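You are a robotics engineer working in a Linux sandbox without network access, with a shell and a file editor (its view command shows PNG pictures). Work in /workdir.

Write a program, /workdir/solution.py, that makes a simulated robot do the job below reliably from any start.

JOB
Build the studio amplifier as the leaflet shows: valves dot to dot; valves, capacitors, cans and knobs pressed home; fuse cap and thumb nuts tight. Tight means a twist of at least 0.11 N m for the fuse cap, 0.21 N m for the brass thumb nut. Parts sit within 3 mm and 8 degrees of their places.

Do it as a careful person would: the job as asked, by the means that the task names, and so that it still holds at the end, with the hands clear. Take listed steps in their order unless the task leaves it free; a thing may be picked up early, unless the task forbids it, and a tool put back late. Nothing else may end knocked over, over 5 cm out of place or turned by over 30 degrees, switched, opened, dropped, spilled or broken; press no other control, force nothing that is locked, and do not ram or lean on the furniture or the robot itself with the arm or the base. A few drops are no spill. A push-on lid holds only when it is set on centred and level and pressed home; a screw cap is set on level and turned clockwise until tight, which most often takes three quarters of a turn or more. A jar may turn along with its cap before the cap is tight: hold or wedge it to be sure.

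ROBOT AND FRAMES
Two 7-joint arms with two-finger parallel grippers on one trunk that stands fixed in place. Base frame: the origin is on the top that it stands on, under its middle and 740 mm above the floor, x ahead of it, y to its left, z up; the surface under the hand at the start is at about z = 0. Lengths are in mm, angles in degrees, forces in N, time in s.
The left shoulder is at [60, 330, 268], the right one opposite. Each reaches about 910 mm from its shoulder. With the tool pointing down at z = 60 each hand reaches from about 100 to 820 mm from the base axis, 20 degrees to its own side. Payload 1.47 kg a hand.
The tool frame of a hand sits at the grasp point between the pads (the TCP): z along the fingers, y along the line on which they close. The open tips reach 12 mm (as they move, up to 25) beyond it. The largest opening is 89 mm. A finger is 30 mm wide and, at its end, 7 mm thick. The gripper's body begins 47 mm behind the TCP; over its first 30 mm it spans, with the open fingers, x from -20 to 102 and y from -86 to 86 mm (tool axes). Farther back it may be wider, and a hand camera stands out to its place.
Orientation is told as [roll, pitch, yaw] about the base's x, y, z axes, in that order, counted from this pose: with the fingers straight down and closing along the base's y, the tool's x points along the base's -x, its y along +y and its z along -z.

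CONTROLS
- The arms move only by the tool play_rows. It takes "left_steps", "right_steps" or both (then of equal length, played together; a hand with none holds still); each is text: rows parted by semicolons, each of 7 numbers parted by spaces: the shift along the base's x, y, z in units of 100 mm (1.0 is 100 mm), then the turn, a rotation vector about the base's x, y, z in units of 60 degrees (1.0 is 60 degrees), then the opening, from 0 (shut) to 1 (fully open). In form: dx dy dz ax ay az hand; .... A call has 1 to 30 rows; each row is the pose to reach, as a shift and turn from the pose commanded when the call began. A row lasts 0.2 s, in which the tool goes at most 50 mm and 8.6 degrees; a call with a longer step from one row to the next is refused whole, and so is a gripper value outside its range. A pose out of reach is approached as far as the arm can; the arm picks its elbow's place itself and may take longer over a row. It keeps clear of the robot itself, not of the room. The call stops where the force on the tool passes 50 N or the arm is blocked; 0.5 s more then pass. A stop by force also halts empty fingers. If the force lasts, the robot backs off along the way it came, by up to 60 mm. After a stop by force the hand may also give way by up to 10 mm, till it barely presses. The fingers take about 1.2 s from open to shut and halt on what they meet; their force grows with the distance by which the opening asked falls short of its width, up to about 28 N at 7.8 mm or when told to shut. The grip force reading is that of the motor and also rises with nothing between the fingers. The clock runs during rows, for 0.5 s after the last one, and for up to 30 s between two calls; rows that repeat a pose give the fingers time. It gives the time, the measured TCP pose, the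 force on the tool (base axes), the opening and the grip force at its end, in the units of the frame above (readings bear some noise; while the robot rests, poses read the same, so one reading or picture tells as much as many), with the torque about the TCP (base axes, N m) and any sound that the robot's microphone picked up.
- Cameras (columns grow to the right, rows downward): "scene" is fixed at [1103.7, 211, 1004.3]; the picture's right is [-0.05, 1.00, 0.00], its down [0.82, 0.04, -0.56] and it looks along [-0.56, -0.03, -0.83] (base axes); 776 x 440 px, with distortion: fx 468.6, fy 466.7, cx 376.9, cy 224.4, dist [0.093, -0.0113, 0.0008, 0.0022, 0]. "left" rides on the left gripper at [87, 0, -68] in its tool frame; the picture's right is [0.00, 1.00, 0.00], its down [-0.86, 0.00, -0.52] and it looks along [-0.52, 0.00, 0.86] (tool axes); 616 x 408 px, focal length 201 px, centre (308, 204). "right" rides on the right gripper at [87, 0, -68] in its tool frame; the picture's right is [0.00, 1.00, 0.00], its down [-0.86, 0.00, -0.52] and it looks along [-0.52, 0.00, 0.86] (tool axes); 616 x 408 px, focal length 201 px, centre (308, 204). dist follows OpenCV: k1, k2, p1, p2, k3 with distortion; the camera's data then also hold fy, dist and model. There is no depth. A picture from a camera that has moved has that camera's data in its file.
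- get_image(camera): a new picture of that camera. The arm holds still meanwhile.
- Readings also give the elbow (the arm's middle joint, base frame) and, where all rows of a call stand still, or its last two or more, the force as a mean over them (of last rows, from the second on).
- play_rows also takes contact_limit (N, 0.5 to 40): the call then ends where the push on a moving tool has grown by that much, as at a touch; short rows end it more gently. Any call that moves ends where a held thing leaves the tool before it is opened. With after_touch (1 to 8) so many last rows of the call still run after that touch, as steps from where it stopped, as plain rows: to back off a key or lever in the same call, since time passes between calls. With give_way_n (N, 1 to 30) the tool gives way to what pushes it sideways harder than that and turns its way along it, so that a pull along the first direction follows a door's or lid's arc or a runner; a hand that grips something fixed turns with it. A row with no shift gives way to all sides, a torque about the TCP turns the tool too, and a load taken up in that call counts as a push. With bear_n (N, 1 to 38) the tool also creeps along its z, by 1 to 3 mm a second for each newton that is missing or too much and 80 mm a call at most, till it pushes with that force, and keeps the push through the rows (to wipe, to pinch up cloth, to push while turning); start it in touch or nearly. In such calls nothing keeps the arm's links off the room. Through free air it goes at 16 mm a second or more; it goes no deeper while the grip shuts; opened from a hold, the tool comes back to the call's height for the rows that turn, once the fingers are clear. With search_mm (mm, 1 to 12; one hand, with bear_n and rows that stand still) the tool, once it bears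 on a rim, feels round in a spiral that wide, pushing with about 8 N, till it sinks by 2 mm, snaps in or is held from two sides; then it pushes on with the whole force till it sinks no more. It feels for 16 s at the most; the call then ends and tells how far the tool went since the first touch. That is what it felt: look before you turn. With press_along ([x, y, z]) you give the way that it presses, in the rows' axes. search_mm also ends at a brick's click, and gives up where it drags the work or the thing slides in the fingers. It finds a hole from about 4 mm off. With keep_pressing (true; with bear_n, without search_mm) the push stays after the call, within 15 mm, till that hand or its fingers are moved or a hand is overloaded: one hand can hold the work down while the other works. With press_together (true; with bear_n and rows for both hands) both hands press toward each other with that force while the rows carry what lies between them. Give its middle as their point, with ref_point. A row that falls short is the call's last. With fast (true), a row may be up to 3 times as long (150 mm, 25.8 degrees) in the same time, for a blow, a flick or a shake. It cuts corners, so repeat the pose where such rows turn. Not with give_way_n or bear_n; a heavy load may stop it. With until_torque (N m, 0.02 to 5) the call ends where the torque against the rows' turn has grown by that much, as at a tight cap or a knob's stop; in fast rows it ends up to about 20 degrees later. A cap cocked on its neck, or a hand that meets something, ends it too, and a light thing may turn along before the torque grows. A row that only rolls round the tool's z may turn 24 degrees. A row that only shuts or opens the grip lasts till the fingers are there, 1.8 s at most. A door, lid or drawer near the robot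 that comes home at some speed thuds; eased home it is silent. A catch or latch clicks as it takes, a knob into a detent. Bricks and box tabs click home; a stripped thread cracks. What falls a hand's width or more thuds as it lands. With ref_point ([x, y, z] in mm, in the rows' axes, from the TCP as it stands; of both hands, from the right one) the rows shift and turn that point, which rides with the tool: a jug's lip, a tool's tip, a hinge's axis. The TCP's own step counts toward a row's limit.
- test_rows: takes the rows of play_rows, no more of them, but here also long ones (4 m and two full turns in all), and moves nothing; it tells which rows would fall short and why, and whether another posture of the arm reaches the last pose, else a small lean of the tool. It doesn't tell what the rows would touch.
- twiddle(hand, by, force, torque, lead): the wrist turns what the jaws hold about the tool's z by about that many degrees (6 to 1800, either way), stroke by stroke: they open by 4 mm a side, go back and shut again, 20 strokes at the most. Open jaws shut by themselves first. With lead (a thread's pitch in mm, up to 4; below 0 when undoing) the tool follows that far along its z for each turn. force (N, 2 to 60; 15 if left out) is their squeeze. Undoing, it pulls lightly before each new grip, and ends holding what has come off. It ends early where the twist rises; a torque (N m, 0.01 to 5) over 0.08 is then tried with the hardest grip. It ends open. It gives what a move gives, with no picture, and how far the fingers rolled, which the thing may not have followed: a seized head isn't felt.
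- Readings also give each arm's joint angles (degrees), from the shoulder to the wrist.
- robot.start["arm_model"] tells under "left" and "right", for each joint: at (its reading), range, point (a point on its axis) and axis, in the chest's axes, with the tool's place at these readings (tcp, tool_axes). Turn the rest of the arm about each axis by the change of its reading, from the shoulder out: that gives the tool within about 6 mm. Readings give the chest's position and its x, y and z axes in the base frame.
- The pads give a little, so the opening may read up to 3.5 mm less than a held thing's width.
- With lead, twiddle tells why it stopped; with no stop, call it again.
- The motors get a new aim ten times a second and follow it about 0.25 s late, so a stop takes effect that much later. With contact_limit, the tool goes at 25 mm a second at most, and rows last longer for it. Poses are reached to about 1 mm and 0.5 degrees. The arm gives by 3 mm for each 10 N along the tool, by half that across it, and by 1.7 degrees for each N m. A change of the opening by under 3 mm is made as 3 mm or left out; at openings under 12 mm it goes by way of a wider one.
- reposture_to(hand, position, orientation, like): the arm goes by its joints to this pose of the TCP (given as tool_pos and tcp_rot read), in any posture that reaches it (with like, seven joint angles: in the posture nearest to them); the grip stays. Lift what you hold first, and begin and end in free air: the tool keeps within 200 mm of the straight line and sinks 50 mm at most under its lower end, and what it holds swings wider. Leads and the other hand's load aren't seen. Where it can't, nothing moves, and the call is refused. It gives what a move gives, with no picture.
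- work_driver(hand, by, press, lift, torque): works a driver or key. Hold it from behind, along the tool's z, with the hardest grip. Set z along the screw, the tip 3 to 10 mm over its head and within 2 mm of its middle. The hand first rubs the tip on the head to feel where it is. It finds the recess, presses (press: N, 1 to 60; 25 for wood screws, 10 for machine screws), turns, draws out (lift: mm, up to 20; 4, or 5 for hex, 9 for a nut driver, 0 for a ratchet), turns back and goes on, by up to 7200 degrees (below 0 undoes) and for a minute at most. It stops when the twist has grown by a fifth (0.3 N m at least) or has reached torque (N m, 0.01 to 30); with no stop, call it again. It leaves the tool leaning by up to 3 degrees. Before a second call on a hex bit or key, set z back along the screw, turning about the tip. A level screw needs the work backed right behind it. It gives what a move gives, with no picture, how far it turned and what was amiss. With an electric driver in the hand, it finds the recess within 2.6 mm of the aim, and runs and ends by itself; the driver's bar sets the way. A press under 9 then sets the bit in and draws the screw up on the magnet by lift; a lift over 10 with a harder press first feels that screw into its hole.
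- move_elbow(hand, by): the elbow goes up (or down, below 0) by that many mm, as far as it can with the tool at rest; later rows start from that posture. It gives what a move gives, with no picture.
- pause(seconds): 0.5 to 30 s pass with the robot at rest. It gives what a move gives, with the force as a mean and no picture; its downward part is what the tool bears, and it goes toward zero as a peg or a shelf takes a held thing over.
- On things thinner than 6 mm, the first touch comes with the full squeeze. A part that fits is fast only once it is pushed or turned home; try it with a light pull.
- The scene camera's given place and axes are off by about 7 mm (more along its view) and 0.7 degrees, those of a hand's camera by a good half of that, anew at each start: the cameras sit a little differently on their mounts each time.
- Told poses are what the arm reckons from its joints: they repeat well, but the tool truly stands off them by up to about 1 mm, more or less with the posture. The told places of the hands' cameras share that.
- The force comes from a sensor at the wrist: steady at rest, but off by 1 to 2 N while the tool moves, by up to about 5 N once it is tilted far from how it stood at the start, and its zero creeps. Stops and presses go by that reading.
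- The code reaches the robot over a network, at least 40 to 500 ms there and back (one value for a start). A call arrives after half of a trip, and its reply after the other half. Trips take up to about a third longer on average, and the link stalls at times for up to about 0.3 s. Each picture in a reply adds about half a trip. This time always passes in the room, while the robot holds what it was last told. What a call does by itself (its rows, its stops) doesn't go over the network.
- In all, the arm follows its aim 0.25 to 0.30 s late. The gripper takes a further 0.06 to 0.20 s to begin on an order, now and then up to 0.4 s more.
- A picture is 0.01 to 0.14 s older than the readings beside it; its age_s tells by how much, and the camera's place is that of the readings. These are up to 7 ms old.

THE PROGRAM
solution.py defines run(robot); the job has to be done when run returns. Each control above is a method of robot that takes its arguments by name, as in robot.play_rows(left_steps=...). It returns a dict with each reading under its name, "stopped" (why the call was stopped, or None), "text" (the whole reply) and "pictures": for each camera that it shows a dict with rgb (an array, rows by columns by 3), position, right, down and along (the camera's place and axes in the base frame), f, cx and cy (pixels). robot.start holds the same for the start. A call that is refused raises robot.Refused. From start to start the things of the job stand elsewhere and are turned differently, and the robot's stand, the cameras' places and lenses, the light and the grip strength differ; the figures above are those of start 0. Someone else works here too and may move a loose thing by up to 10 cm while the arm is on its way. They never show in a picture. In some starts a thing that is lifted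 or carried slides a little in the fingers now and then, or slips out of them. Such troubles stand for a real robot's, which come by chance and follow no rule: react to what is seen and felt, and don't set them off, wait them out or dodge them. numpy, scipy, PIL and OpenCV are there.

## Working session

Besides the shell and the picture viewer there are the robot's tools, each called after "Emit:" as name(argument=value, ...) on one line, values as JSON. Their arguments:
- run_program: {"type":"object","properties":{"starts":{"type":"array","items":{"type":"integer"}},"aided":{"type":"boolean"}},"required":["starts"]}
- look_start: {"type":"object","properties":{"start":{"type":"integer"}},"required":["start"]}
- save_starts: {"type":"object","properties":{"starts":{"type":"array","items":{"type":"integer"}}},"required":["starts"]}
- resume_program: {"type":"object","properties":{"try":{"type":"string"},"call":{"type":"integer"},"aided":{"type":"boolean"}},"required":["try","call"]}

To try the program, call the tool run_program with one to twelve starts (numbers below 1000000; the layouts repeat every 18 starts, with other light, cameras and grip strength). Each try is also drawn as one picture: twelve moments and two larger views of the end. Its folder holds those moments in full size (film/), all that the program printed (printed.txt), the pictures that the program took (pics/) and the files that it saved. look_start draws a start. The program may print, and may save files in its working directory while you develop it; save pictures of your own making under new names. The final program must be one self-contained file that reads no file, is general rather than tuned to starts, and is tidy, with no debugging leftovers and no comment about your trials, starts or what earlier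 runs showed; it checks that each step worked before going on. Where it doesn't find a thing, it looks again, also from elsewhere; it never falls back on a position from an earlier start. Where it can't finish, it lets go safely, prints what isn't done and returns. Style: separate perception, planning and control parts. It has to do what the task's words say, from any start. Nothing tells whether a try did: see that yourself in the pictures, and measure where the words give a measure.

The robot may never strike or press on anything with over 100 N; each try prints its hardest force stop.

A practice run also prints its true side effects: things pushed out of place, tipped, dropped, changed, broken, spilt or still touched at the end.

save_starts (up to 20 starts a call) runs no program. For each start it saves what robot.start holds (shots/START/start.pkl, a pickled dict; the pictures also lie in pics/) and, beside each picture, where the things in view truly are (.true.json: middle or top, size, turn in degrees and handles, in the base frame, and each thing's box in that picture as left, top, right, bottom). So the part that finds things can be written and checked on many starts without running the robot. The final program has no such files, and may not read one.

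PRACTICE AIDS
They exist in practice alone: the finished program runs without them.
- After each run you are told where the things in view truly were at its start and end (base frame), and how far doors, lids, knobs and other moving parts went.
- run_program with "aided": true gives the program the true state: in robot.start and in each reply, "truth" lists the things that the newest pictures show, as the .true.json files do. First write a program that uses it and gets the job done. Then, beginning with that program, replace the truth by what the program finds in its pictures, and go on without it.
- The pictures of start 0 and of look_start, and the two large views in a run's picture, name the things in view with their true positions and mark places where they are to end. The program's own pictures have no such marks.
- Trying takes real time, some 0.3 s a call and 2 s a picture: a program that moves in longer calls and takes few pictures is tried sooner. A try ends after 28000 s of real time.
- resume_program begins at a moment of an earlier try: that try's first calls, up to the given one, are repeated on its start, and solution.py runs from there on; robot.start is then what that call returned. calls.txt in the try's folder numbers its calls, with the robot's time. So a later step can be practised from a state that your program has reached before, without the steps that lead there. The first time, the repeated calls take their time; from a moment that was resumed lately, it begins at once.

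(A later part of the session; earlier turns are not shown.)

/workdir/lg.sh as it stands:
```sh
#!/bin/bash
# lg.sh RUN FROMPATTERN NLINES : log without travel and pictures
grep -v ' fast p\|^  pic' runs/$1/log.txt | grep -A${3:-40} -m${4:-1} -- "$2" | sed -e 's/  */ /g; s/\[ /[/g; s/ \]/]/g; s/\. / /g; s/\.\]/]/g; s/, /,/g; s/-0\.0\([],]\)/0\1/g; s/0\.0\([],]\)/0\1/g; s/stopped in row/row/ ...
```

View /workdir/runs/012_start67/film.png

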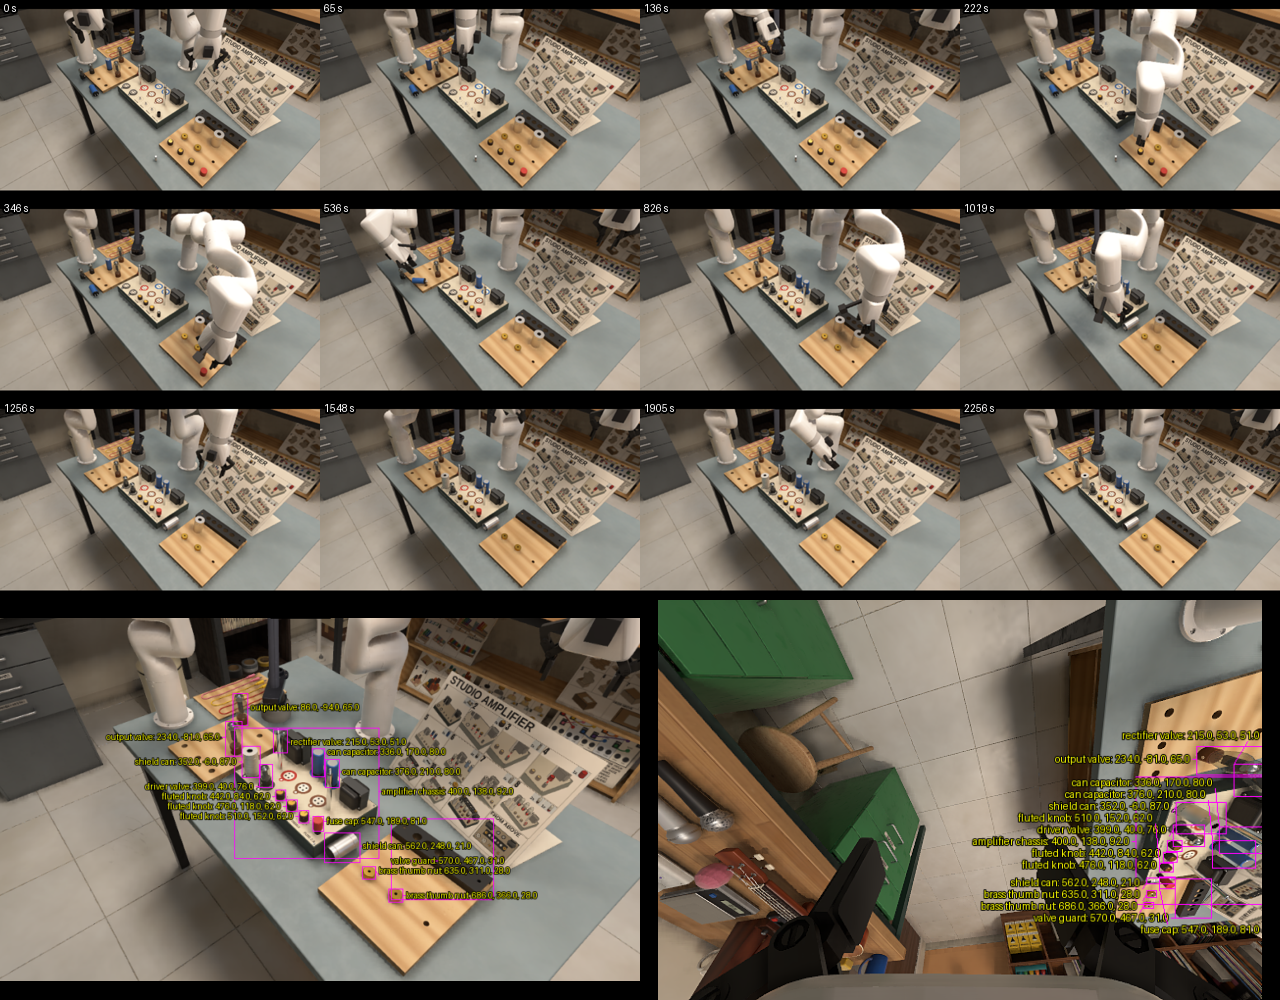

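```bash
cd /workdir; ls runs/012_start67 | grep -v pkl; ls runs/012_start67/film; sed -n '569,$p' runs/012_start67/log.txt | grep -v '^  #\|^  pic' | cut -c1-200 | head -60
```

```text
calls.txt
film
film.png
log.txt
pics
printed.txt
solution.py
00_0s.png
01_65s.png
02_136s.png
03_222s.png
04_346s.png
05_536s.png
06_826s.png
07_1019s.png
08_1256s.png
09_1548s.png
10_1905s.png
11_2256s.png
!! Setback: the shield can slipped out of the fingers.
RECOVER
STOCK ([array([592.3, 217.3, 234.7]), array([654.5, 444.8,  57. ])],) ['shield can']
EXAMINE shield can False 0.10 at[362.6 619.6  21.7 157.9  90. ] mark -
EXAMINE shield can False 0.18 at[508.3 587.2  23.4   2.   92.6] mark -
EXAMINE shield can False 0.18 at[ 522.5  630.4   21.  -117.1   88.8] mark -
EXAMINE shield can False 0.14 at[413.9 595.7  22.4 137.7  90.6] mark -
EXAMINE shield can False 0.17 at[ 497.9  579.8    0.  -132.9    0. ] mark -
EXAMINE shield can False 0.18 at[301.9 421.9  22.7 -13.8  91.2] mark -
EXAMINE shield can False 0.08 at[ 572.3  189.3   50.  -132.9    0. ] mark -
EXAMINE shield can False 0.08 at[ 515.5  127.    50.  -132.9    0. ] mark -
EXAMINE shield can False 0.14 at[ 287.6  426.2    0.  -132.9    0. ] mark -
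EXAMINE shield can False 0.12 at[ 411.9  530.7    0.  -132.9    0. ] mark -
EXAMINE shield can False 0.12 at[379.9 147.7  72.  102.9  90.5] mark -
STOCK () ['shield can']
EXAMINE shield can False 0.18 at[ 517.2  626.7   20.7 -111.8   89.2] mark -
EXAMINE shield can False 0.16 at[ 497.8  579.6    0.  -132.9    0. ] mark -
EXAMINE shield can False 0.14 at[ 432.4  542.6    0.  -132.9    0. ] mark -
EXAMINE shield can False 0.16 at[ 469.3  561.4    0.  -132.9    0. ] mark -
EXAMINE shield can False 0.09 at[ 559.7  246.4    0.  -132.9    0. ] mark -
EXAMINE shield can False 0.08 at[ 573.4  226.4    0.  -132.9    0. ] mark -
EXAMINE shield can False 0.08 at[ 545.6  155.5   50.  -132.9    0. ] mark -
EXAMINE shield can False 0.14 at[ 288.2  426.6    0.  -132.9    0. ] mark -
STEP shield can (-135, -68) cpu138
GRASP shield can left spin-130 pitch0 cost0.0 open58 socket
CONFIRM shield can True 0.53 at[ 586.5  371.5   20.  -132.9    0. ] mark -
LOAD shield can True 0.64 slid0 at[ 352.6   -4.2  198.5 -135.     0.3] mark - in tool [-0.6 -0.6 63.5] [ -0.2  -0.  -57. ]
LINEUP True 0.69 n234 at[401.  138.7   0.   45.1   0. ]
LOAD shield can True 0.65 slid0 at[ 353.9   -5.1  124.8 -135.1    0.5] mark - in tool [-0.4 -1.1 63.3] [ -0.1   0.2 -57. ]
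LINEUP True 0.70 n187 at[400.8 138.    0.   45.1   0. ]
STEP shield can (-70, -68) cpu138
!! Setback: no shield can can be got at.
RECOVER
STOCK () ['shield can']
EXAMINE shield can False 0.17 at[ 497.7  579.8    0.  -132.9    0. ] mark -
EXAMINE shield can False 0.16 at[ 469.5  561.7    0.  -132.9    0. ] mark -
EXAMINE shield can False 0.22 at[309.3 427.6  22.8 -11.2  90.6] mark -
EXAMINE shield can False 0.19 at[ 423.8  522.4    0.  -132.9    0. ] mark -
EXAMINE shield can False 0.10 at[ 544.   160.7   50.  -132.9    0. ] mark -
EXAMINE shield can False 0.13 at[ 415.3  534.7    0.  -132.9    0. ] mark -
EXAMINE shield can False 0.09 at[ 421.4   58.8   50.  -132.9    0. ] mark -
STEP shield can (-70, -68) cpu162
!! Setback: no shield can can be got at.
RECOVER
STOCK () ['shield can']
EXAMINE shield can False 0.15 at[507.  584.4  22.2  -9.9  90.9] mark -
EXAMINE shield can False 0.16 at[ 497.7  579.7    0.  -132.9    0. ] mark -
EXAMINE shield can False 0.17 at[ 466.8  561.3    0.  -132.9    0. ] mark -
EXAMINE shield can False 0.10 at[ 544.   161.1   50.  -132.9    0. ] mark -
EXAMINE shield can False 0.08 at[ 516.   126.6   50.  -132.9    0. ] mark -
EXAMINE shield can False 0.07 at[ 546.5  155.4   50.  -132.9    0. ] mark -
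EXAMINE shield can False 0.12 at[ 411.8  530.5    0.  -132.9    0. ] mark -
EXAMINE shield can False 0.14 at[ 285.1  429.5    0.  -132.9    0. ] mark -
EXAMINE shield can False 0.11 at[ 418.9   62.6   50.  -132.9    0. ] mark -
STEP shield can (-70, -68) cpu185
!! Setback: no shield can can be got at.
RECOVER
STOCK () ['shield can']
EXAMINE shield can False 0.19 at[427.5 520.   19.6  34.   88.8] mark -
EXAMINE shield can False 0.16 at[ 497.7  579.5    0.  -132.9    0. ] mark -
```

```bash
cd /workdir; ./lg.sh 012_start68 "STEP output valve (0, 0)" 150 1 210
```

```text
STEP output valve (0,0) cpu129
!! Setback: no output valve can be got at.
RECOVER
STOCK () ['output valve']
 #925 t1653 r repo1 p[188.1 102.3 400.1] h-148.1 l35.0 F[0 -0.2 0] T[0,-0.01,-0.01] w88.8 q[63 25 -2 57 22 127 38]
EXAMINE output valve False 0.20 at[166.1 19.6 27.7 -60.4 93.9] mark -
 #939 t1678 l repo1 p[437.6 172.1 400.2] h-139.5 l0.2 F[0.6 -0.4 0.7] T[0.07,0.07,0.02] w88.8 q[21 -12 1 101 0 90 63]
 #945 t1693 r repo1 p[414 -147.4 400.4] h70.5 l0.2 F[0.2 -0.2 0.1] T[0.04,0.03,0] w88.8 q[30 -14 -2 103 -1 91 137]
 #972 t1740 l repo1 p[469.3 620.8 419.4] h-29.9 l0.4 F[-0.2 -0.3 0.6] T[0.06,-0.02,0.02] w88.8 q[-35 8 0 75 0 97 115]
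 #974 t1744 r repo1 p[18.6 -124.3 399.8] h-195.7 l0.2 F[0.3 0 -0.5] T[0.02,0.04,0] w88.8 q[96 -49 3 127 2 102 114]
 #985 t1764 r repo1 p[110.3 71.4 400] h-18.2 l34.8 F[0.5 0 -0.2] T[-0.03,0.03,-0.01] w88.8 q[101 -4 1 97 -31 104 -63]
 #991 t1777 r repo1 p[166 69.2 399.7] h-166.3 l35.1 F[0 0 -0.4] T[-0.02,0.04,0.01] w88.8 q[58 6 2 84 26 114 51]
EXAMINE output valve False 0.08 at[162.3 9 42.8 -64.9 90.7] mark -
 #1007 t1807 l repo1 p[601.4 94.8 399.8] h-269.0 l0.1 F[0.2 -0.1 1] T[0.03,0.01,0.01] w88.8 q[23 32 1 43 -1 104 -65]
 #1020 t1828 l repo1 p[420.8 311.9 399.7] h-244.9 l0.1 F[0.2 -0.1 0.9] T[0.03,-0.01,0.01] w88.8 q[3 -21 0 109 0 92 -62]
 #1030 t1848 r repo1 p[424.6 178.7 400] h-24.8 l35.0 F[0.5 0 -0.2] T[-0.03,0.02,-0.03] w88.8 q[67 35 2 47 -36 98 -92]
 #1036 t1860 r repo1 p[427.8 176.7 399.1] h-226.8 l35.0 F[0.6 -0.2 -0.2] T[0.06,0.12,0.06] w88.8 q[41 35 -2 48 36 98 92]
EXAMINE output valve False 0.07 at[452.8 214 50 45.6 0] mark -
 #1044 t1884 l repo1 p[147.3 98.6 399.4] h51.6 l0.1 F[-0.1 -0.5 1] T[0.08,-0.04,0.03] w88.8 q[68 -42 1 124 1 98 -60]
 #1054 t1908 r repo1 p[111.6 80.3 399.9] h-35.9 l24.9 F[0.6 -0.2 -0.5] T[-0.01,0.03,-0.03] w88.8 q[72 1 23 88 -20 107 -52]
 #1058 t1917 r repo1 p[142.7 3.8 399.7] h-262.7 l35.0 F[0.3 -0.3 -0.3] T[0.08,0.08,0.08] w88.8 q[62 -50 2 141 23 61 141]
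EXAMINE output valve False 0.16 at[148.5 6.3 24.1 -76.5 91.6] mark -
 #1068 t1932 r repo1 p[420.5 -64.7 400.3] h-143.6 l0.2 F[0.4 0 -0.4] T[0.02,0.06,0] w88.8 q[36 -4 0 94 0 91 0]
STEP output valve (0,0) cpu164
!! Setback: no output valve can be got at.
RECOVER
STOCK () ['output valve']
 #1091 t1975 r repo1 p[187.2 103.3 399.4] h-147.7 l35.0 F[0.3 -0.2 -0.5] T[-0.02,0.07,-0.02] w88.8 q[62 25 0 57 21 127 39]
EXAMINE output valve False 0.17 at[164.8 20 24.2 -60.5 91.4] mark -
 #1105 t2001 l repo1 p[437.4 171.5 399.8] h-139.3 l0.0 F[0 -1.1 1.7] T[0.18,-0.01,0.02] w88.8 q[22 -12 1 101 0 90 63]
 #1111 t2015 r repo1 p[414.2 -148.3 400.1] h70.4 l0.2 F[0.5 -0.5 -0.7] T[0.09,0.06,0] w88.8 q[30 -14 -2 103 0 91 137]
 #1138 t2062 l repo1 p[470.1 619.5 420.3] h-30.2 l0.1 F[-0.3 -1 0.9] T[0.15,-0.07,0.01] w88.8 q[-35 8 0 75 0 97 115]
 #1140 t2067 r repo1 p[18.1 -124.8 400] h-195.7 l0.2 F[0.2 -0.5 -0.6] T[0.09,0.02,0.01] w88.8 q[96 -49 3 127 2 102 114]
 #1151 t2087 r repo1 p[109.7 70.6 399.8] h-18.2 l35.0 F[0.4 -0.2 -1.2] T[-0.02,-0.07,0.01] w88.8 q[99 -4 3 97 -30 104 -63]
 #1157 t2100 r repo1 p[166.2 67.4 400.6] h-166.2 l35.0 F[0.2 -0.1 -0.8] T[-0.01,0.08,0] w88.8 q[57 6 2 84 26 114 51]
EXAMINE output valve False 0.10 at[162.9 7.9 44.9 -64 92.6] mark -
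 #1173 t2130 l repo1 p[601.1 95.3 399.7] h-268.7 l0.1 F[0 -1.3 0.5] T[0.21,-0.01,0.01] w88.8 q[23 32 1 44 0 104 -65]
 #1186 t2151 l repo1 p[419.8 312.4 400.1] h-245.0 l0.3 F[-0.1 -1.1 0.8] T[0.17,-0.02,0.01] w88.8 q[3 -21 0 109 0 92 -62]
 #1208 t2193 r repo1 p[111.8 80.1 400.6] h-35.5 l24.9 F[0.1 -0.1 -0.8] T[-0.01,-0.06,-0.01] w88.8 q[84 1 11 88 -20 107 -52]
 #1212 t2202 r repo1 p[142.8 4 399.5] h-262.8 l34.8 F[-0.3 -0.3 -0.7] T[0.11,0,0.02] w88.8 q[62 -50 2 141 23 61 141]
EXAMINE output valve False 0.15 at[148.3 6.6 24.3 -76.5 91.8] mark -
 #1222 t2218 r repo1 p[419.7 -65.4 400] h-143.6 l0.2 F[0.1 -0.4 -0.9] T[0.08,-0.01,0.01] w88.8 q[37 -4 0 94 0 91 0]
 #1232 t2237 r repo1 p[122.1 9.2 400.3] h60.4 l35.0 F[0.5 -0.5 -0.5] T[0.11,0.02,0.09] w88.8 q[89 -51 0 142 -19 59 -146]
EXAMINE output valve False 0.09 at[194.9 35.5 38.6 -179.1 87.5] mark -
STEP output valve (0,0) cpu201
!! Setback: no output valve can be got at.
RECOVER
 #1238 t2247 r play5 p[164.8 41.8 270.5] h-166.8 l34.9 F[-0.2 -0.1 -0.7] T[-0.02,0.03,0.02] w88.8
STOCK () ['output valve']
 #1254 t2277 r repo1 p[187.7 104 399.7] h-147.7 l35.2 F[-0.3 -0.2 -1.3] T[-0.05,0.03,0.01] w88.8 q[64 25 -2 56 22 128 38]
EXAMINE output valve False 0.17 at[164.4 20.3 24.2 -61.6 91] mark -
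EXAMINE output valve False 0.11 at[345.2 93.4 57.6 -159.6 44.2] mark -
 #1272 t2310 l repo1 p[421.7 125.6 399.3] h-209.6 l0.0 F[-0.1 -1.4 0.8] T[0.2,-0.03,0] w88.8 q[28 -11 1 100 0 90 0]
 #1280 t2328 r repo1 p[415 -148.7 400.1] h70.6 l0.2 F[0.2 -0.4 -0.7] T[0.08,0.03,0.01] w88.8 q[30 -14 -2 103 0 91 137]
 #1307 t2375 l repo1 p[470.3 618.6 421.1] h-30.1 l0.1 F[0.3 -1.1 0.7] T[0.16,0.03,0.02] w88.8 q[-35 8 0 75 0 97 115]
 #1309 t2379 r repo1 p[18.3 -124.5 399.5] h-195.8 l0.2 F[0.1 -0.3 -0.2] T[0.06,0,0] w88.8 q[96 -49 3 127 2 102 114]
 #1320 t2401 r repo1 p[110.8 72.4 399.7] h-18.5 l34.9 F[0.2 -0.3 -0.5] T[0.01,-0.04,0.03] w88.8 q[99 -3 2 96 -30 104 -63]
 #1326 t2415 r repo1 p[168.2 70.1 400.2] h-166.6 l35.1 F[-0.2 -0.1 -0.6] T[0,0.03,0.02] w88.8 q[57 6 2 84 26 114 51]
EXAMINE output valve False 0.12 at[172.9 15 42 -54.9 90.5] mark -
 #1342 t2445 l repo1 p[601.2 95.4 399.8] h-269.0 l0.3 F[-0.3 -1.2 0.6] T[0.17,-0.05,0.01] w88.8 q[23 33 1 42 0 105 -65]
 #1355 t2467 l repo1 p[420.5 311.9 400.3] h-244.9 l0.1 F[-0.3 -1.8 0.6] T[0.25,-0.08,0.01] w88.8 q[3 -21 0 109 0 92 -62]
 #1377 t2510 r repo1 p[111.5 80.3 399.5] h-35.9 l25.2 F[-0.2 -0.5 -0.6] T[0.06,-0.07,0.03] w88.8 q[84 1 11 88 -20 107 -52]
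 #1381 t2520 r repo1 p[142.2 4.3 400.3] h-262.8 l35.0 F[0.1 -0.7 -0.2] T[0.12,0.03,0.04] w88.8 q[62 -50 2 141 23 61 141]
EXAMINE output valve False 0.17 at[149.1 7.1 22.2 -75.9 90.1] mark -
 #1391 t2536 r repo1 p[420.5 -65.4 399.8] h-143.7 l0.2 F[0 -0.9 -0.4] T[0.15,-0.01,0] w88.8 q[38 -4 -1 94 0 91 0]
EXAMINE output valve False 0.12 at[344.1 70 50 45.6 0] mark -
 #1406 t2563 r repo1 p[109.6 54.6 399.8] h-36.1 l34.9 F[0.1 -0.3 -0.8] T[-0.02,-0.08,0.01] w88.8 q[90 1 10 90 -26 113 -49]
EXAMINE output valve False 0.10 at[191.8 41.7 40.1 -175.8 88.6] mark -
STEP output valve (0,0) cpu242
!! Setback: no output valve can be got at.
RECOVER
 #1414 t2579 r play5 p[161.7 44 271.6] h-166.3 l34.9 F[-0.1 -0.3 -0.4] T[0.03,0.02,-0.01] w88.8
STOCK () ['output valve']
!! time cap
```

```bash
cd /workdir; ./lg.sh 012_start75 "STEP valve guard" 50 1 210
```

```text
STEP valve guard (0,0) cpu62
GRASP valve guard left spin0 pitch0 cost0.1 open70 socket
CONFIRM valve guard True 0.78 at[557.4 422.5 20 53.8 0] mark -
 #544 t1094 l play1 p[557.6 422.7 117.3] h53.7 l0.1 F[-0.8 -0.1 -0.7] T[0.03,-0.12,0.01] w70.3
 #545 t1098 l play15 conta=6 p[557.6 422.6 47.7] h53.7 l0.4 F[-0.9 -0.2 -0.4] T[0.04,-0.12,0.01] w70.3
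 #546 t1100 l play1 p[557.5 422.7 47.6] h53.7 l0.4 F[-0.8 -0.2 -0.4] T[0.05,-0.13,0.01] w56.0
 #547 t1102 l play6 p[557.3 422 132.6] h53.7 l0.4 F[-0.6 -0.3 -2.1] T[0.05,-0.08,0.01] w56.0 foot105.5
LOAD valve guard True 0.80 slid0 at[399.5 138.2 237.6 45.1 0.4] mark - in tool [-0.2 -0.1 27.5] [0.5 -0.1 -57]
LINEUP True 0.62 n136 at[399.2 138.8 0 44.9 0]
 #555 t1115 l play12 conta=6 p[399.6 139.1 206.3] h44.9 l0.5 F[-0.8 -0.3 -1.9] T[0.05,-0.11,0.01] w56.0 foot178.8
LOAD valve guard True 0.74 slid0 at[399.5 138.9 179.3 45 0.2] mark - in tool [0 -0.1 27] [0.4 -0.1 -57]
LINEUP False 0.83 n46 at[399.2 138.8 0 44.9 0]
 #557 t1116 l play1 p[398.8 138.8 203.6] h44.9 l0.2 F[-0.6 -0.3 -1.9] T[0.04,-0.08,0.01] w56.0 foot176.6
 #558 t1118 l play1 p[400.1 139 203.4] h44.4 l0.6 F[-0.6 -0.3 -2] T[0.05,-0.08,0.01] w56.0 foot176.4
 #559 t1120 l play9 conta=3 p[399.2 139.3 191] h44.4 l0.5 F[-1 -0.1 -1.7] T[0.03,-0.13,0.01] w56.0 foot164.0 ['row 6: CONTACT']
 #560 t1122 l play8 bear_=6,give_=2 p[399.8 139.1 185] h44.4 l3.2 F[-0.7 0.2 2.4] T[-0.16,0.07,0.03] w56.0 foot158.1
 #561 t1124 l play1 p[399.7 139.1 185] h44.4 l3.2 F[-0.7 -0.2 -0.1] T[0.03,-0.09,0.02] w65.5
 #562 t1126 l play5 p[398 140.1 268.7] h44.4 l2.5 F[-0.6 -0.3 -0.1] T[0.04,-0.08,0.01] w65.5
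STEP thumb nut (100,0) cpu63
GRASP thumb nut left spin50 pitch0 cost0.0 open43 socket
CONFIRM thumb nut True 0.59 at[684.5 335.9 20 53.8 0] mark -
 #565 t1131 l play1 p[684.9 335.3 120.2] h-256.1 l0.2 F[-0.8 -0.5 -0.1] T[0.06,-0.1,0.01] w42.3
 #566 t1135 l play15 conta=6 p[684.3 336 49.2] h-256.1 l0.2 F[-0.9 -0.4 -0.2] T[0.05,-0.14,0.01] w42.3
 #567 t1136 l play1 p[684.4 335.5 49.3] h-256.2 l0.4 F[-0.6 -0.4 -0.1] T[0.05,-0.08,0.02] w28.0
 #568 t1138 l play6 p[684.3 335.8 133.8] h-256.1 l0.4 F[-0.6 -0.3 -1] T[0.05,-0.09,0.01] w28.0 foot104.1
LOAD thumb nut True 0.77 slid0 at[470.6 210.1 262.4 54.8 1.7] mark - in tool [-0.3 -0.8 30.1] [-1.9 0 -57]
LINEUP True 0.70 n189 at[399.3 138 0 44.9 0]
 #571 t1144 l play7 p[472.1 210.1 293.1] h-121.8 l0.1 F[-0.7 -0.3 -0.8] T[0.05,-0.09,0.01] w28.0 foot263.0
 #572 t1146 l play4 p[470.8 211.3 292.7] h-45.3 l0.3 F[-0.9 -0.3 -1.1] T[0.05,-0.11,0.01] w28.0 foot262.6
 #573 t1150 l play15 conta=6 p[470.4 209.5 222] h-44.9 l1.9 F[-0.6 -0.1 -0.8] T[0.02,-0.1,0.01] w28.0 foot191.9
LOAD thumb nut True 0.62 slid0 at[470.8 209 191.7 -94.9 1.4] mark - in tool [0.3 -0.1 30.3] [-0.5 -0 -57]
LINEUP True 0.63 n240 at[399.1 137.6 0 45 0]
 #575 t1151 l play1 p[469.7 208.3 219.6] h-45.0 l0.5 F[-0.6 -0.2 -0.8] T[0.04,-0.08,0.02] w28.0 foot189.3
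 #576 t1152 l play1 p[469.5 208.5 219.4] h-44.9 l0.6 F[-0.7 -0.2 -0.9] T[0.03,-0.1,0.01] w28.0 foot189.1
 #577 t1154 l play5 conta=3 p[469.9 207.8 206.1] h-44.9 l0.8 F[-0.6 -0.5 0.1] T[0.07,-0.08,0.01] w28.0 foot175.8 ['row 5: CONTACT']
 #578 t1157 l play7 bear_=4,until=0.32 p[470.4 207.9 205.9] h-185.2 l0.8 F[-0.7 -3.1 1.5] T[0.07,-0.05,0.03] w27.7 foot175.6
 #579 t1159 l play7 bear_=4,until=0.32 p[470 207.6 205.5] h34.6 l0.5 F[-3 -2.1 1.9] T[-0.01,-0.1,0.04] w27.7 foot175.2
 #580 t1160 l play1 bear_=4,until=0.32 p[469.9 207.6 205.2] h14.4 l0.6 F[-4.5 -2.2 4.2] T[0,0.06,0.04] w27.7 foot174.9
 #581 t1162 l play1 p[469.9 207.6 205.1] h14.4 l0.5 F[-0.5 -0.3 -0.3] T[0.05,-0.07,0.01] w36.7
 #582 t1162 l play1 p[470.8 209.2 207.1] h14.9 l0.2 F[-0.8 -0.4 -0.2] T[0.07,-0.11,0.02] w36.7
 #583 t1165 l play7 p[468.7 207.5 207.7] h-195.0 l0.2 F[-0.6 -0.3 -0.4] T[0.06,-0.08,0.01] w36.7
 #584 t1167 l play7 p[471 207.5 207.3] h-45.0 l0.2 F[-0.7 -0.4 -0.2] T[0.07,-0.1,0.02] w36.7
 #585 t1168 l play1 p[470.2 208.5 206.6] h-45.8 l0.3 F[-0.7 -0.5 -0.4] T[0.09,-0.09,0.02] w36.7
 #586 t1169 l play1 p[470 208.2 206.7] h-45.8 l0.3 F[-0.6 -0.4 -0.2] T[0.05,-0.06,0] w27.7
 #587 t1172 l play7 bear_=4,until=0.32 p[470.3 207.6 206.4] h-185.9 l0.3 F[-3 0.2 5.3] T[0.07,0.01,0.04] w27.7 foot176.7
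 #588 t1174 l play7 bear_=4,until=0.32 p[469.7 207.6 205.9] h34.2 l0.1 F[-2.4 0.2 3.6] T[0.05,-0.03,0.04] w27.7 foot176.2
 #589 t1175 l play1 bear_=4,until=0.32 p[469.6 207.8 205.9] h14.2 l0.1 F[-2.6 0.1 3.6] T[0.04,-0.05,0.04] w27.7 foot176.2
 #590 t1176 l play1 p[469.6 207.8 205.8] h14.2 l0.1 F[-0.6 -0.3 -0.2] T[0.05,-0.09,0.01] w36.7
 #591 t1177 l play1 p[469.6 207.8 205.9] h14.2 l0.1 F[-0.6 -0.2 -0.3] T[0.04,-0.09,0.01] w36.7
 #592 t1180 l play7 p[470.7 208.7 206] h-195.7 l0.1 F[-0.5 -0.6 -0.5] T[0.09,-0.08,0.02] w36.7
 #593 t1182 l play7 p[470 209 206.5] h-45.6 l0.2 F[-0.5 -0.4 -0.4] T[0.06,-0.07,0.01] w36.7
```

```bash
cd /workdir; for r in 012_start66 012_start69 012_start70 012_start71 012_start72 012_start73 012_start76 012_start77 010_start54 010_start55 010_start57 010_start61 010_start62; do echo "== $r"; awk '/STEP valve guard/{f=1} /STEP thumb nut/{f=0} f' runs/$r/log.txt | grep -v ' fast p\|^  pic' | sed -n '/^LINEUP/,$p' | sed -e 's/  */ /g; s/\[ /[/g' | cut -c1-170; done
```

```text
== 012_start66
LINEUP True 0.65 n147 at[399.5 138.7 0. 44.6 0. ]
 #552 t1068 l play12 conta=6 p[398.9 139.8 206.9] h44.3 l0.5 F[0.8 0.6 -0.7] T[-0.08, 0.13, 0.02] w55.9 foot179.3
LOAD valve guard True 0.75 slid0 at[399.4 139.3 179.5 44.2 0.1] mark - in tool [-0.2 -0.6 27.4] [0.6 -0.1 -57. ]
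LINEUP False 0.87 n49 at[399.5 138.7 0. 44.6 0. ]
 #554 t1070 l play1 p[399. 138.7 203.4] h44.8 l0.8 F[0.9 0.7 -0.9] T[-0.08, 0.13, 0.02] w55.9 foot176.0
 #555 t1071 l play1 p[399.1 139.5 203.1] h44.8 l0.5 F[0.7 0.9 -1.1] T[-0.11, 0.1, 0.01] w55.9 foot175.7
 #556 t1073 l play9 conta=3 p[399.6 138.9 178.3] h44.8 l0.5 F[0.6 0.8 -0.7] T[-0.08, 0.07, 0.0] w55.9 foot150.9
 #557 t1074 l play1 p[399.7 138.8 178.2] h44.3 l0.4 F[0.8 0.6 0.4] T[-0.06, 0.13, 0.01] w65.6
 #558 t1076 l play5 p[399.5 139.4 263. ] h44.3 l0.5 F[0.6 0.9 0.4] T[-0.12, 0.1, 0.0] w65.6
== 012_start69
LINEUP True 0.57 n142 at[399.3 137.9 0. 45.1 0. ]
 #512 t904 l play12 conta=6 p[399. 137.4 206.8] h45.1 l0.4 F[-0.4 -0.6 -1.9] T[0.11, -0.06, -0.01] w56.1 foot179.0
LOAD valve guard True 0.70 slid0 at[399.3 137.6 178.8 45.2 0.2] mark - in tool [-0.6 -0.2 28. ] [0.3 0.1 -57. ]
LINEUP False 0.75 n47 at[399.3 137.9 0. 45.1 0. ]
 #514 t905 l play1 p[399.3 137.4 204.4] h45.1 l0.1 F[-0.4 -0.4 -2.2] T[0.09, -0.05, 0.0] w56.1 foot176.4
 #515 t906 l play1 p[398.9 138.3 203.4] h45.1 l0.4 F[-0.3 -0.3 -1.8] T[0.07, -0.04, -0.01] w56.1 foot175.4
 #516 t909 l play9 conta=3 p[399. 137.5 178.3] h45.1 l0.4 F[0. -0.6 -1.5] T[0.14, -0.02, -0.01] w56.1 foot150.3
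 #517 t910 l play1 p[399. 137.2 178.4] h45.0 l0.4 F[-0.3 -0.3 -0.5] T[0.07, -0.03, 0.0] w65.7
 #518 t911 l play5 p[398.7 137.6 262.7] h45.0 l0.4 F[-0.4 -0.4 -0.5] T[0.09, -0.04, -0.01] w65.7
== 012_start70
LINEUP True 0.76 n153 at[433.2 138.1 0. -34.6 0. ]
 #538 t1066 l play12 conta=6 p[432.9 138.7 206.8] h-214.7 l0.2 F[-0.7 -0.2 -1.4] T[0.06, -0.1, 0.01] w55.9 foot179.2
LOAD valve guard True 0.63 slid0 at[432.6 138.5 179.2 -35. 0.4] mark - in tool [-0. 0.4 27.6] [0.2 0.1 -57. ]
LINEUP True 0.87 n61 at[433.4 137.8 0. -34.7 0. ]
 #540 t1067 l play1 p[433.3 138.9 203.8] h-214.2 l0.4 F[-0.4 -0.2 -1.2] T[0.04, -0.06, 0.01] w55.9 foot176.2
 #541 t1068 l play1 p[434.1 138. 203.9] h-214.2 l0.3 F[-0.7 -0.3 -1.4] T[0.05, -0.1, 0.02] w55.9 foot176.3
 #542 t1070 l play9 conta=3 p[433.2 138.2 177.4] h-214.7 l0.3 F[-0.5 0.2 -0.1] T[0.1, 0.05, -0.01] w55.9 foot149.8
 #543 t1072 l play1 p[433.2 138.1 177.4] h-214.7 l0.3 F[-0.7 0.2 0.4] T[0.0, -0.09, 0.01] w65.5
 #544 t1073 l play5 p[433.1 138.1 262. ] h-214.7 l0.3 F[-0.7 -0.2 0.2] T[0.04, -0.1, 0.01] w65.5
== 012_start71
LINEUP True 0.65 n126 at[398.7 138.5 0. 44.8 0. ]
 #509 t1033 l play12 conta=6 p[398.7 137.8 206.4] h44.5 l0.7 F[-0.3 -0.3 -1. ] T[0.07, -0.04, -0.01] w56.0 foot179.6
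LOAD valve guard True 0.76 slid0 at[398.6 137.9 179.8 44.5 0.5] mark - in tool [-0.1 0.4 26.6] [0.2 -0.1 -57. ]
LINEUP False 0.87 n45 at[398.7 138.5 0. 44.8 0. ]
 #511 t1035 l play1 p[399. 137.7 202.3] h45.0 l0.1 F[-0.6 -0.3 -1.1] T[0.06, -0.08, -0.01] w56.0 foot175.7
 #512 t1036 l play1 p[398.2 138.8 203. ] h45.0 l0.1 F[-0.4 -0.4 -0.9] T[0.08, -0.05, -0.01] w56.0 foot176.4
 #513 t1038 l play9 conta=3 p[399.4 137.8 178.3] h44.5 l0.4 F[-0.7 -0.7 -0.4] T[0.14, -0.12, -0.01] w56.0 foot151.7 ['stopped in row 9: CONTACT']
 #514 t1040 l play1 p[399.6 137.8 178.4] h44.6 l0.5 F[-0.5 -0.4 0.5] T[0.07, -0.07, -0.01] w65.6
 #515 t1042 l play5 p[399. 138.2 263.7] h44.5 l0.4 F[-0.5 -0.8 0.1] T[0.14, -0.07, -0.01] w65.6
== 012_start72
LINEUP True 0.73 n201 at[399.2 138.8 0. 45.4 0. ]
 #491 t895 l play12 conta=6 p[400. 139.2 209. ] h44.8 l0.2 F[-0.2 -0.7 -1.6] T[0.11, -0.01, 0.0] w56.1 foot179.3
LOAD valve guard True 0.68 slid0 at[399.3 138.4 178.4 45.1 0.1] mark - in tool [0.9 -0. 30.6] [0.1 -0. -57. ]
LINEUP False 0.92 n51 at[399.2 138.8 0. 45.4 0. ]
 #493 t896 l play1 p[399.9 139.1 207.2] h45.3 l0.2 F[0. -0.7 -1.9] T[0.12, 0.01, 0.0] w56.1 foot176.6
 #494 t897 l play1 p[399.8 140.1 206. ] h45.2 l0.2 F[0. -0.7 -1.7] T[0.11, 0.02, 0.0] w56.1 foot175.4
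 #495 t899 l play9 conta=3 p[399.9 139.3 181.1] h45.3 l0.2 F[0.2 -0.8 -1.3] T[0.15, -0.02, -0.01] w56.1 foot150.5
 #496 t900 l play1 p[399.9 139.2 181.1] h45.3 l0.2 F[-0.1 -0.7 -0.3] T[0.11, 0.01, 0.0] w65.7
 #497 t902 l play5 p[399.8 139.1 265.9] h45.3 l0.3 F[0. -1.1 -0.1] T[0.17, 0.02, -0.01] w65.7
== 012_start73
LINEUP True 0.67 n170 at[414. 121.7 0. 50.9 0. ]
 #506 t945 l play12 conta=6 p[414.7 121.1 207.1] h51.1 l0.2 F[0. 0.6 -0.6] T[-0.08, 0.0, -0.01] w55.9 foot179.4
LOAD valve guard True 0.61 slid1 at[414.1 121.6 175.7 51.3 0.4] mark - in tool [0.1 0.8 31.4] [0.2 -0. -57. ]
LINEUP False 0.80 n58 at[414. 121.7 0. 50.9 0. ]
 #508 t946 l play1 p[414.7 121. 208. ] h50.6 l0.2 F[-0.4 0.6 -0.6] T[-0.1, -0.05, 0.0] w55.9 foot176.6
 #509 t947 l play1 p[414.6 122. 207.3] h50.6 l0.4 F[-0.3 0.4 -0.6] T[-0.05, -0.04, -0.01] w55.9 foot175.9
 #510 t948 l play9 conta=3 p[414.7 122. 196.3] h50.6 l0.4 F[-0.4 0.2 -0.8] T[-0.04, -0.05, -0.01] w55.9 foot164.9 ['stopped in row 6: CONTACT']
 #511 t951 l play8 bear_=6,give_=2 p[414.6 121.5 184.5] h50.6 l0.4 F[-0.5 0.6 -0.4] T[-0.08, -0.08, 0.0] w55.9 foot153.1
 #512 t952 l play1 p[414.6 121.5 184.8] h50.6 l0.4 F[-0.1 0.6 0.8] T[-0.09, -0.01, 0.0] w65.5
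 #513 t954 l play5 p[414.2 122. 269.8] h50.6 l0.4 F[-0.2 0.3 0.9] T[-0.05, -0.03, 0.0] w65.5
== 012_start76
LINEUP True 0.80 n181 at[399.4 138. 0. 45.1 0. ]
 #642 t1105 l play12 conta=6 p[399.7 139.4 205.8] h44.9 l0.1 F[0.1 1.2 -0.6] T[-0.16, 0.02, 0.02] w55.9 foot179.4
LOAD valve guard True 0.76 slid0 at[399.9 138.4 179. 45.1 0.3] mark - in tool [0.5 -0.8 26.8] [0.3 -0. -57. ]
LINEUP False 0.91 n44 at[399.4 138. 0. 45.1 0. ]
 #644 t1106 l play1 p[399.7 140. 202. ] h45.0 l0.7 F[0.3 0.6 -0.8] T[-0.06, 0.03, 0.02] w55.9 foot175.2
 #645 t1107 l play1 p[398.8 138.2 203.7] h44.9 l0.4 F[0.5 1.2 -0.8] T[-0.17, 0.04, 0.02] w55.9 foot176.9
 #646 t1109 l play9 conta=3 p[399.3 138.6 191.6] h44.9 l0.4 F[0.2 1.2 -0.5] T[-0.16, 0.02, 0.02] w55.9 foot164.8 ['stopped in row 6: CONTACT']
 #647 t1111 l play8 bear_=6,give_=2 p[399.4 138.8 179.5] h44.9 l0.4 F[0.1 1. -0.9] T[-0.21, -0.05, 0.12] w55.9 foot152.7
 #648 t1112 l play1 p[399.4 138.8 179.5] h44.9 l0.4 F[0. 1. 0.9] T[-0.13, -0.02, 0.02] w65.5
 #649 t1114 l play5 p[399. 138.4 265.2] h44.9 l0.2 F[0. 0.9 0.4] T[-0.13, 0.0, 0.02] w65.5
== 012_start77
LINEUP True 0.66 n142 at[399.4 136.8 0. 44.9 0. ]
 #595 t1131 l play13 conta=6 p[398.8 136.8 204. ] h45.0 l0.1 F[-0.5 0.2 -1.3] T[-0.03, -0.06, 0.01] w56.0 foot178.3
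LOAD valve guard True 0.81 slid0 at[399.5 136.7 178.1 45.1 0.1] mark - in tool [-0.5 -0.6 25.9] [0.1 0.1 -57. ]
LINEUP False 0.91 n46 at[399.4 136.8 0. 44.9 0. ]
 #597 t1132 l play1 p[398.8 137. 202.5] h45.0 l0.1 F[-0.4 0.1 -1.2] T[-0.01, -0.06, 0.01] w56.0 foot176.6
 #598 t1133 l play1 p[398.9 137.1 202. ] h44.5 l0.6 F[-0.4 0. -1.4] T[0.01, -0.04, 0.01] w56.0 foot176.1
 #599 t1136 l play9 conta=3 p[398.5 137.1 176.5] h45.0 l0.1 F[-0.2 0.1 -0.5] T[0.07, -0.11, 0.0] w56.0 foot150.6
 #600 t1137 l play1 p[398.4 137.2 175.4] h45.0 l0.1 F[-0.3 -0.2 0. ] T[0.04, -0.03, 0.01] w65.5
 #601 t1138 l play5 p[398.1 136.6 260.8] h45.0 l0.1 F[-0.5 -0.2 -0.1] T[0.03, -0.07, 0.01] w65.5
== 010_start54
LINEUP True 0.91 n34 e[-1.1 0.7] yaw-0.12
 #560 t965 l play12 conta=6 p[399.1 138.3 205.7] h44.7 l0.3 F[0.1 -0.5 -1.8] T[0.08, 0.01, 0.0] w56.2 foot178.7
LOAD valve guard True 0.63 slid0 e[0. -0.2 -0.5] yaw-0.3 tilt0.2/0 mark - in tool [0.3 -0.2 26.7] [0.1 0. -57. ]
LINEUP True 0.81 n49 e[0. 1.1] yaw-0.02
 #562 t966 l play1 p[400.2 139.5 202.8] h45.1 l0.4 F[-0.2 -0.3 -1.6] T[0.05, -0.04, -0.01] w56.2 foot176.1
 #563 t967 l play1 p[400.2 139.5 202.9] h45.1 l0.4 F[-0.1 -0.5 -2. ] T[0.09, -0.01, 0.0] w56.2 foot176.2
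 #564 t969 l play9 conta=3 p[399.7 139.2 183.1] h45.1 l0.1 F[-0.2 -0.7 -1.9] T[0.1, -0.01, 0.0] w56.2 foot156.4 ['stopped in row 9: CONTACT']
 #565 t970 l play1 p[399.8 139.2 183.1] h45.1 l0.2 F[0. -0.5 -0.6] T[0.08, 0.0, 0.0] w65.5
 #566 t972 l play5 p[399.8 139.7 268. ] h45.1 l0.3 F[0.1 -0.4 -0.6] T[0.07, 0.01, 0.0] w65.5
== 010_start55
LINEUP True 0.66 n34 e[-0.8 -1.3] yaw-0.50
 #541 t973 l play12 conta=6 p[413.7 119.3 207.1] h50.7 l0.1 F[0. 0.4 -1.6] T[-0.04, 0.01, 0.01] w56.2 foot178.8
LOAD valve guard True 0.68 slid0 e[-0.7 -0.5 -0.3] yaw-0.5 tilt0.2/0 mark - in tool [0.1 0.4 27.9] [0.1 -0. -57. ]
LINEUP True 0.83 n51 e[-0.4 -0. ] yaw-0.20
 #543 t974 l play1 p[414. 121. 203.9] h51.3 l0.1 F[-0.2 0.1 -1.9] T[0.01, -0.01, 0.0] w56.2 foot176.0
 #544 t975 l play1 p[414.3 120.7 203.7] h50.7 l0.1 F[-0.2 0. -1.5] T[0.03, -0.03, 0.0] w56.2 foot175.8
 #545 t977 l play9 conta=3 p[414.1 120.5 178.5] h50.7 l0.1 F[0. 0. -1.6] T[0.03, 0.01, 0.01] w56.2 foot150.6
 #546 t979 l play1 p[414.1 120.5 178.6] h51.2 l0.1 F[0. 0. 0.1] T[0.02, 0.01, 0.0] w65.5
 #547 t980 l play5 p[413.6 120.8 263.9] h51.2 l0.2 F[0. 0. -0.2] T[0.03, 0.02, 0.0] w65.5
== 010_start57
LINEUP True 0.91 n14 e[1. -0.8] yaw-0.06
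 #664 t1522 l play12 conta=6 p[399.3 136.3 206.2] h-135.1 l0.1 F[0. -0.6 -1.8] T[0.11, 0.0, 0.01] w56.0 foot179.2
LOAD valve guard True 0.74 slid0 e[1.6 0.2 -0. ] yaw-0.1 tilt0.2/0 mark - in tool [0.1 0.2 26.7] [-0.2 0.1 -57. ]
LINEUP True 0.75 n70 e[0.9 -0.4] yaw-0.05
 #666 t1524 l play1 p[400.4 136.1 202.3] h-135.1 l0.1 F[0.2 -0.7 -1.9] T[0.12, 0.02, 0.0] w56.0 foot175.6
 #667 t1526 l play1 p[398.8 137.3 202.8] h-135.2 l0.4 F[0.1 -0.7 -1.4] T[0.13, -0.01, 0.02] w56.0 foot176.1
 #668 t1528 l play9 conta=3 p[399.7 137.1 177. ] h-134.7 l0.5 F[0.4 -0.8 -1.8] T[0.12, -0.02, -0.03] w56.0 foot150.3
 #669 t1530 l play1 p[399.7 137.1 176.9] h-134.7 l0.5 F[0.3 -0.7 -0.4] T[0.12, 0.02, 0.0] w65.6
 #670 t1532 l play5 p[399.3 137.6 261.7] h-134.7 l0.6 F[0.2 -0.6 -0.6] T[0.12, 0.02, -0.01] w65.6
== 010_start61
LINEUP True 0.62 n16 e[0.1 0.3] yaw-0.05
 #523 t1009 l play12 conta=6 p[399.7 138.1 206.5] h45.4 l0.8 F[0.3 -1.2 -1.5] T[0.19, 0.05, -0.01] w56.0 foot179.3
LOAD valve guard True 0.80 slid0 e[-0.2 0.1 1. ] yaw-0.0 tilt0.3/1 mark - in tool [-0.4 -0. 27. ] [0.5 0. -57. ]
LINEUP True 0.91 n48 e[0.3 0.3] yaw-0.33
 #525 t1010 l play1 p[400.6 138.3 203.5] h44.9 l0.5 F[0.3 -1.5 -1.9] T[0.23, 0.07, -0.01] w56.0 foot176.5
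 #526 t1011 l play1 p[399.4 138.2 202.9] h44.9 l0.5 F[0.5 -1.4 -1.7] T[0.21, 0.09, -0.01] w56.0 foot175.9
 #527 t1013 l play9 conta=3 p[400.3 138.1 185.6] h45.4 l0.6 F[0.1 -1.3 -1.8] T[0.17, 0.06, -0.01] w56.0 foot158.6 ['stopped in row 8: CONTACT']
 #528 t1016 l play8 bear_=6,give_=2 p[400.3 137.9 177.9] h45.4 l0.2 F[0.2 -2.9 3. ] T[0.31, -0.06, -0.01] w56.0 foot150.9
 #529 t1018 l play1 p[400.2 137.9 177.8] h45.4 l0.2 F[0.2 -1.2 -0.1] T[0.18, 0.04, -0.02] w65.5
 #530 t1020 l play5 p[399.8 138.6 259.9] h45.4 l0.2 F[0.5 -1.1 -0.5] T[0.17, 0.09, -0.01] w65.5
== 010_start62
LINEUP True 0.87 n15 e[0.4 -0.8] yaw0.17
 #582 t1154 l play12 conta=6 p[399.8 137.5 205.6] h45.0 l0.2 F[-0.1 -0.1 -2. ] T[0.03, 0.0, 0.0] w56.1 foot178.7
LOAD valve guard True 0.75 slid0 e[1.1 0.3 0.2] yaw0.2 tilt0.2/0 mark - in tool [-0.2 -0.3 26.9] [0.3 -0.1 -57. ]
LINEUP True 0.88 n49 e[0.7 0.5] yaw0.14
 #584 t1155 l play1 p[400.5 139.4 203.2] h45.1 l0.6 F[0.1 -0.2 -1.8] T[0.03, 0.03, -0.01] w56.1 foot176.3
 #585 t1156 l play1 p[400.6 138.3 202.6] h45.1 l0.3 F[-0.1 -0.4 -2. ] T[0.07, 0.0, 0.0] w56.1 foot175.7
 #586 t1159 l play9 conta=3 p[400.2 139. 178.3] h44.6 l0.5 F[-0.1 -0.1 -2. ] T[0.03, 0.0, 0.0] w56.1 foot151.4 ['stopped in row 9: CONTACT']
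 #587 t1160 l play1 p[400.4 138.9 178.5] h44.6 l0.5 F[0. -0.3 -0.4] T[0.05, 0.02, 0.0] w65.5
 #588 t1162 l play5 p[399.2 139.5 263.3] h44.6 l0.6 F[-0.1 -0.2 -0.4] T[0.05, 0.0, 0.0] w65.5
```

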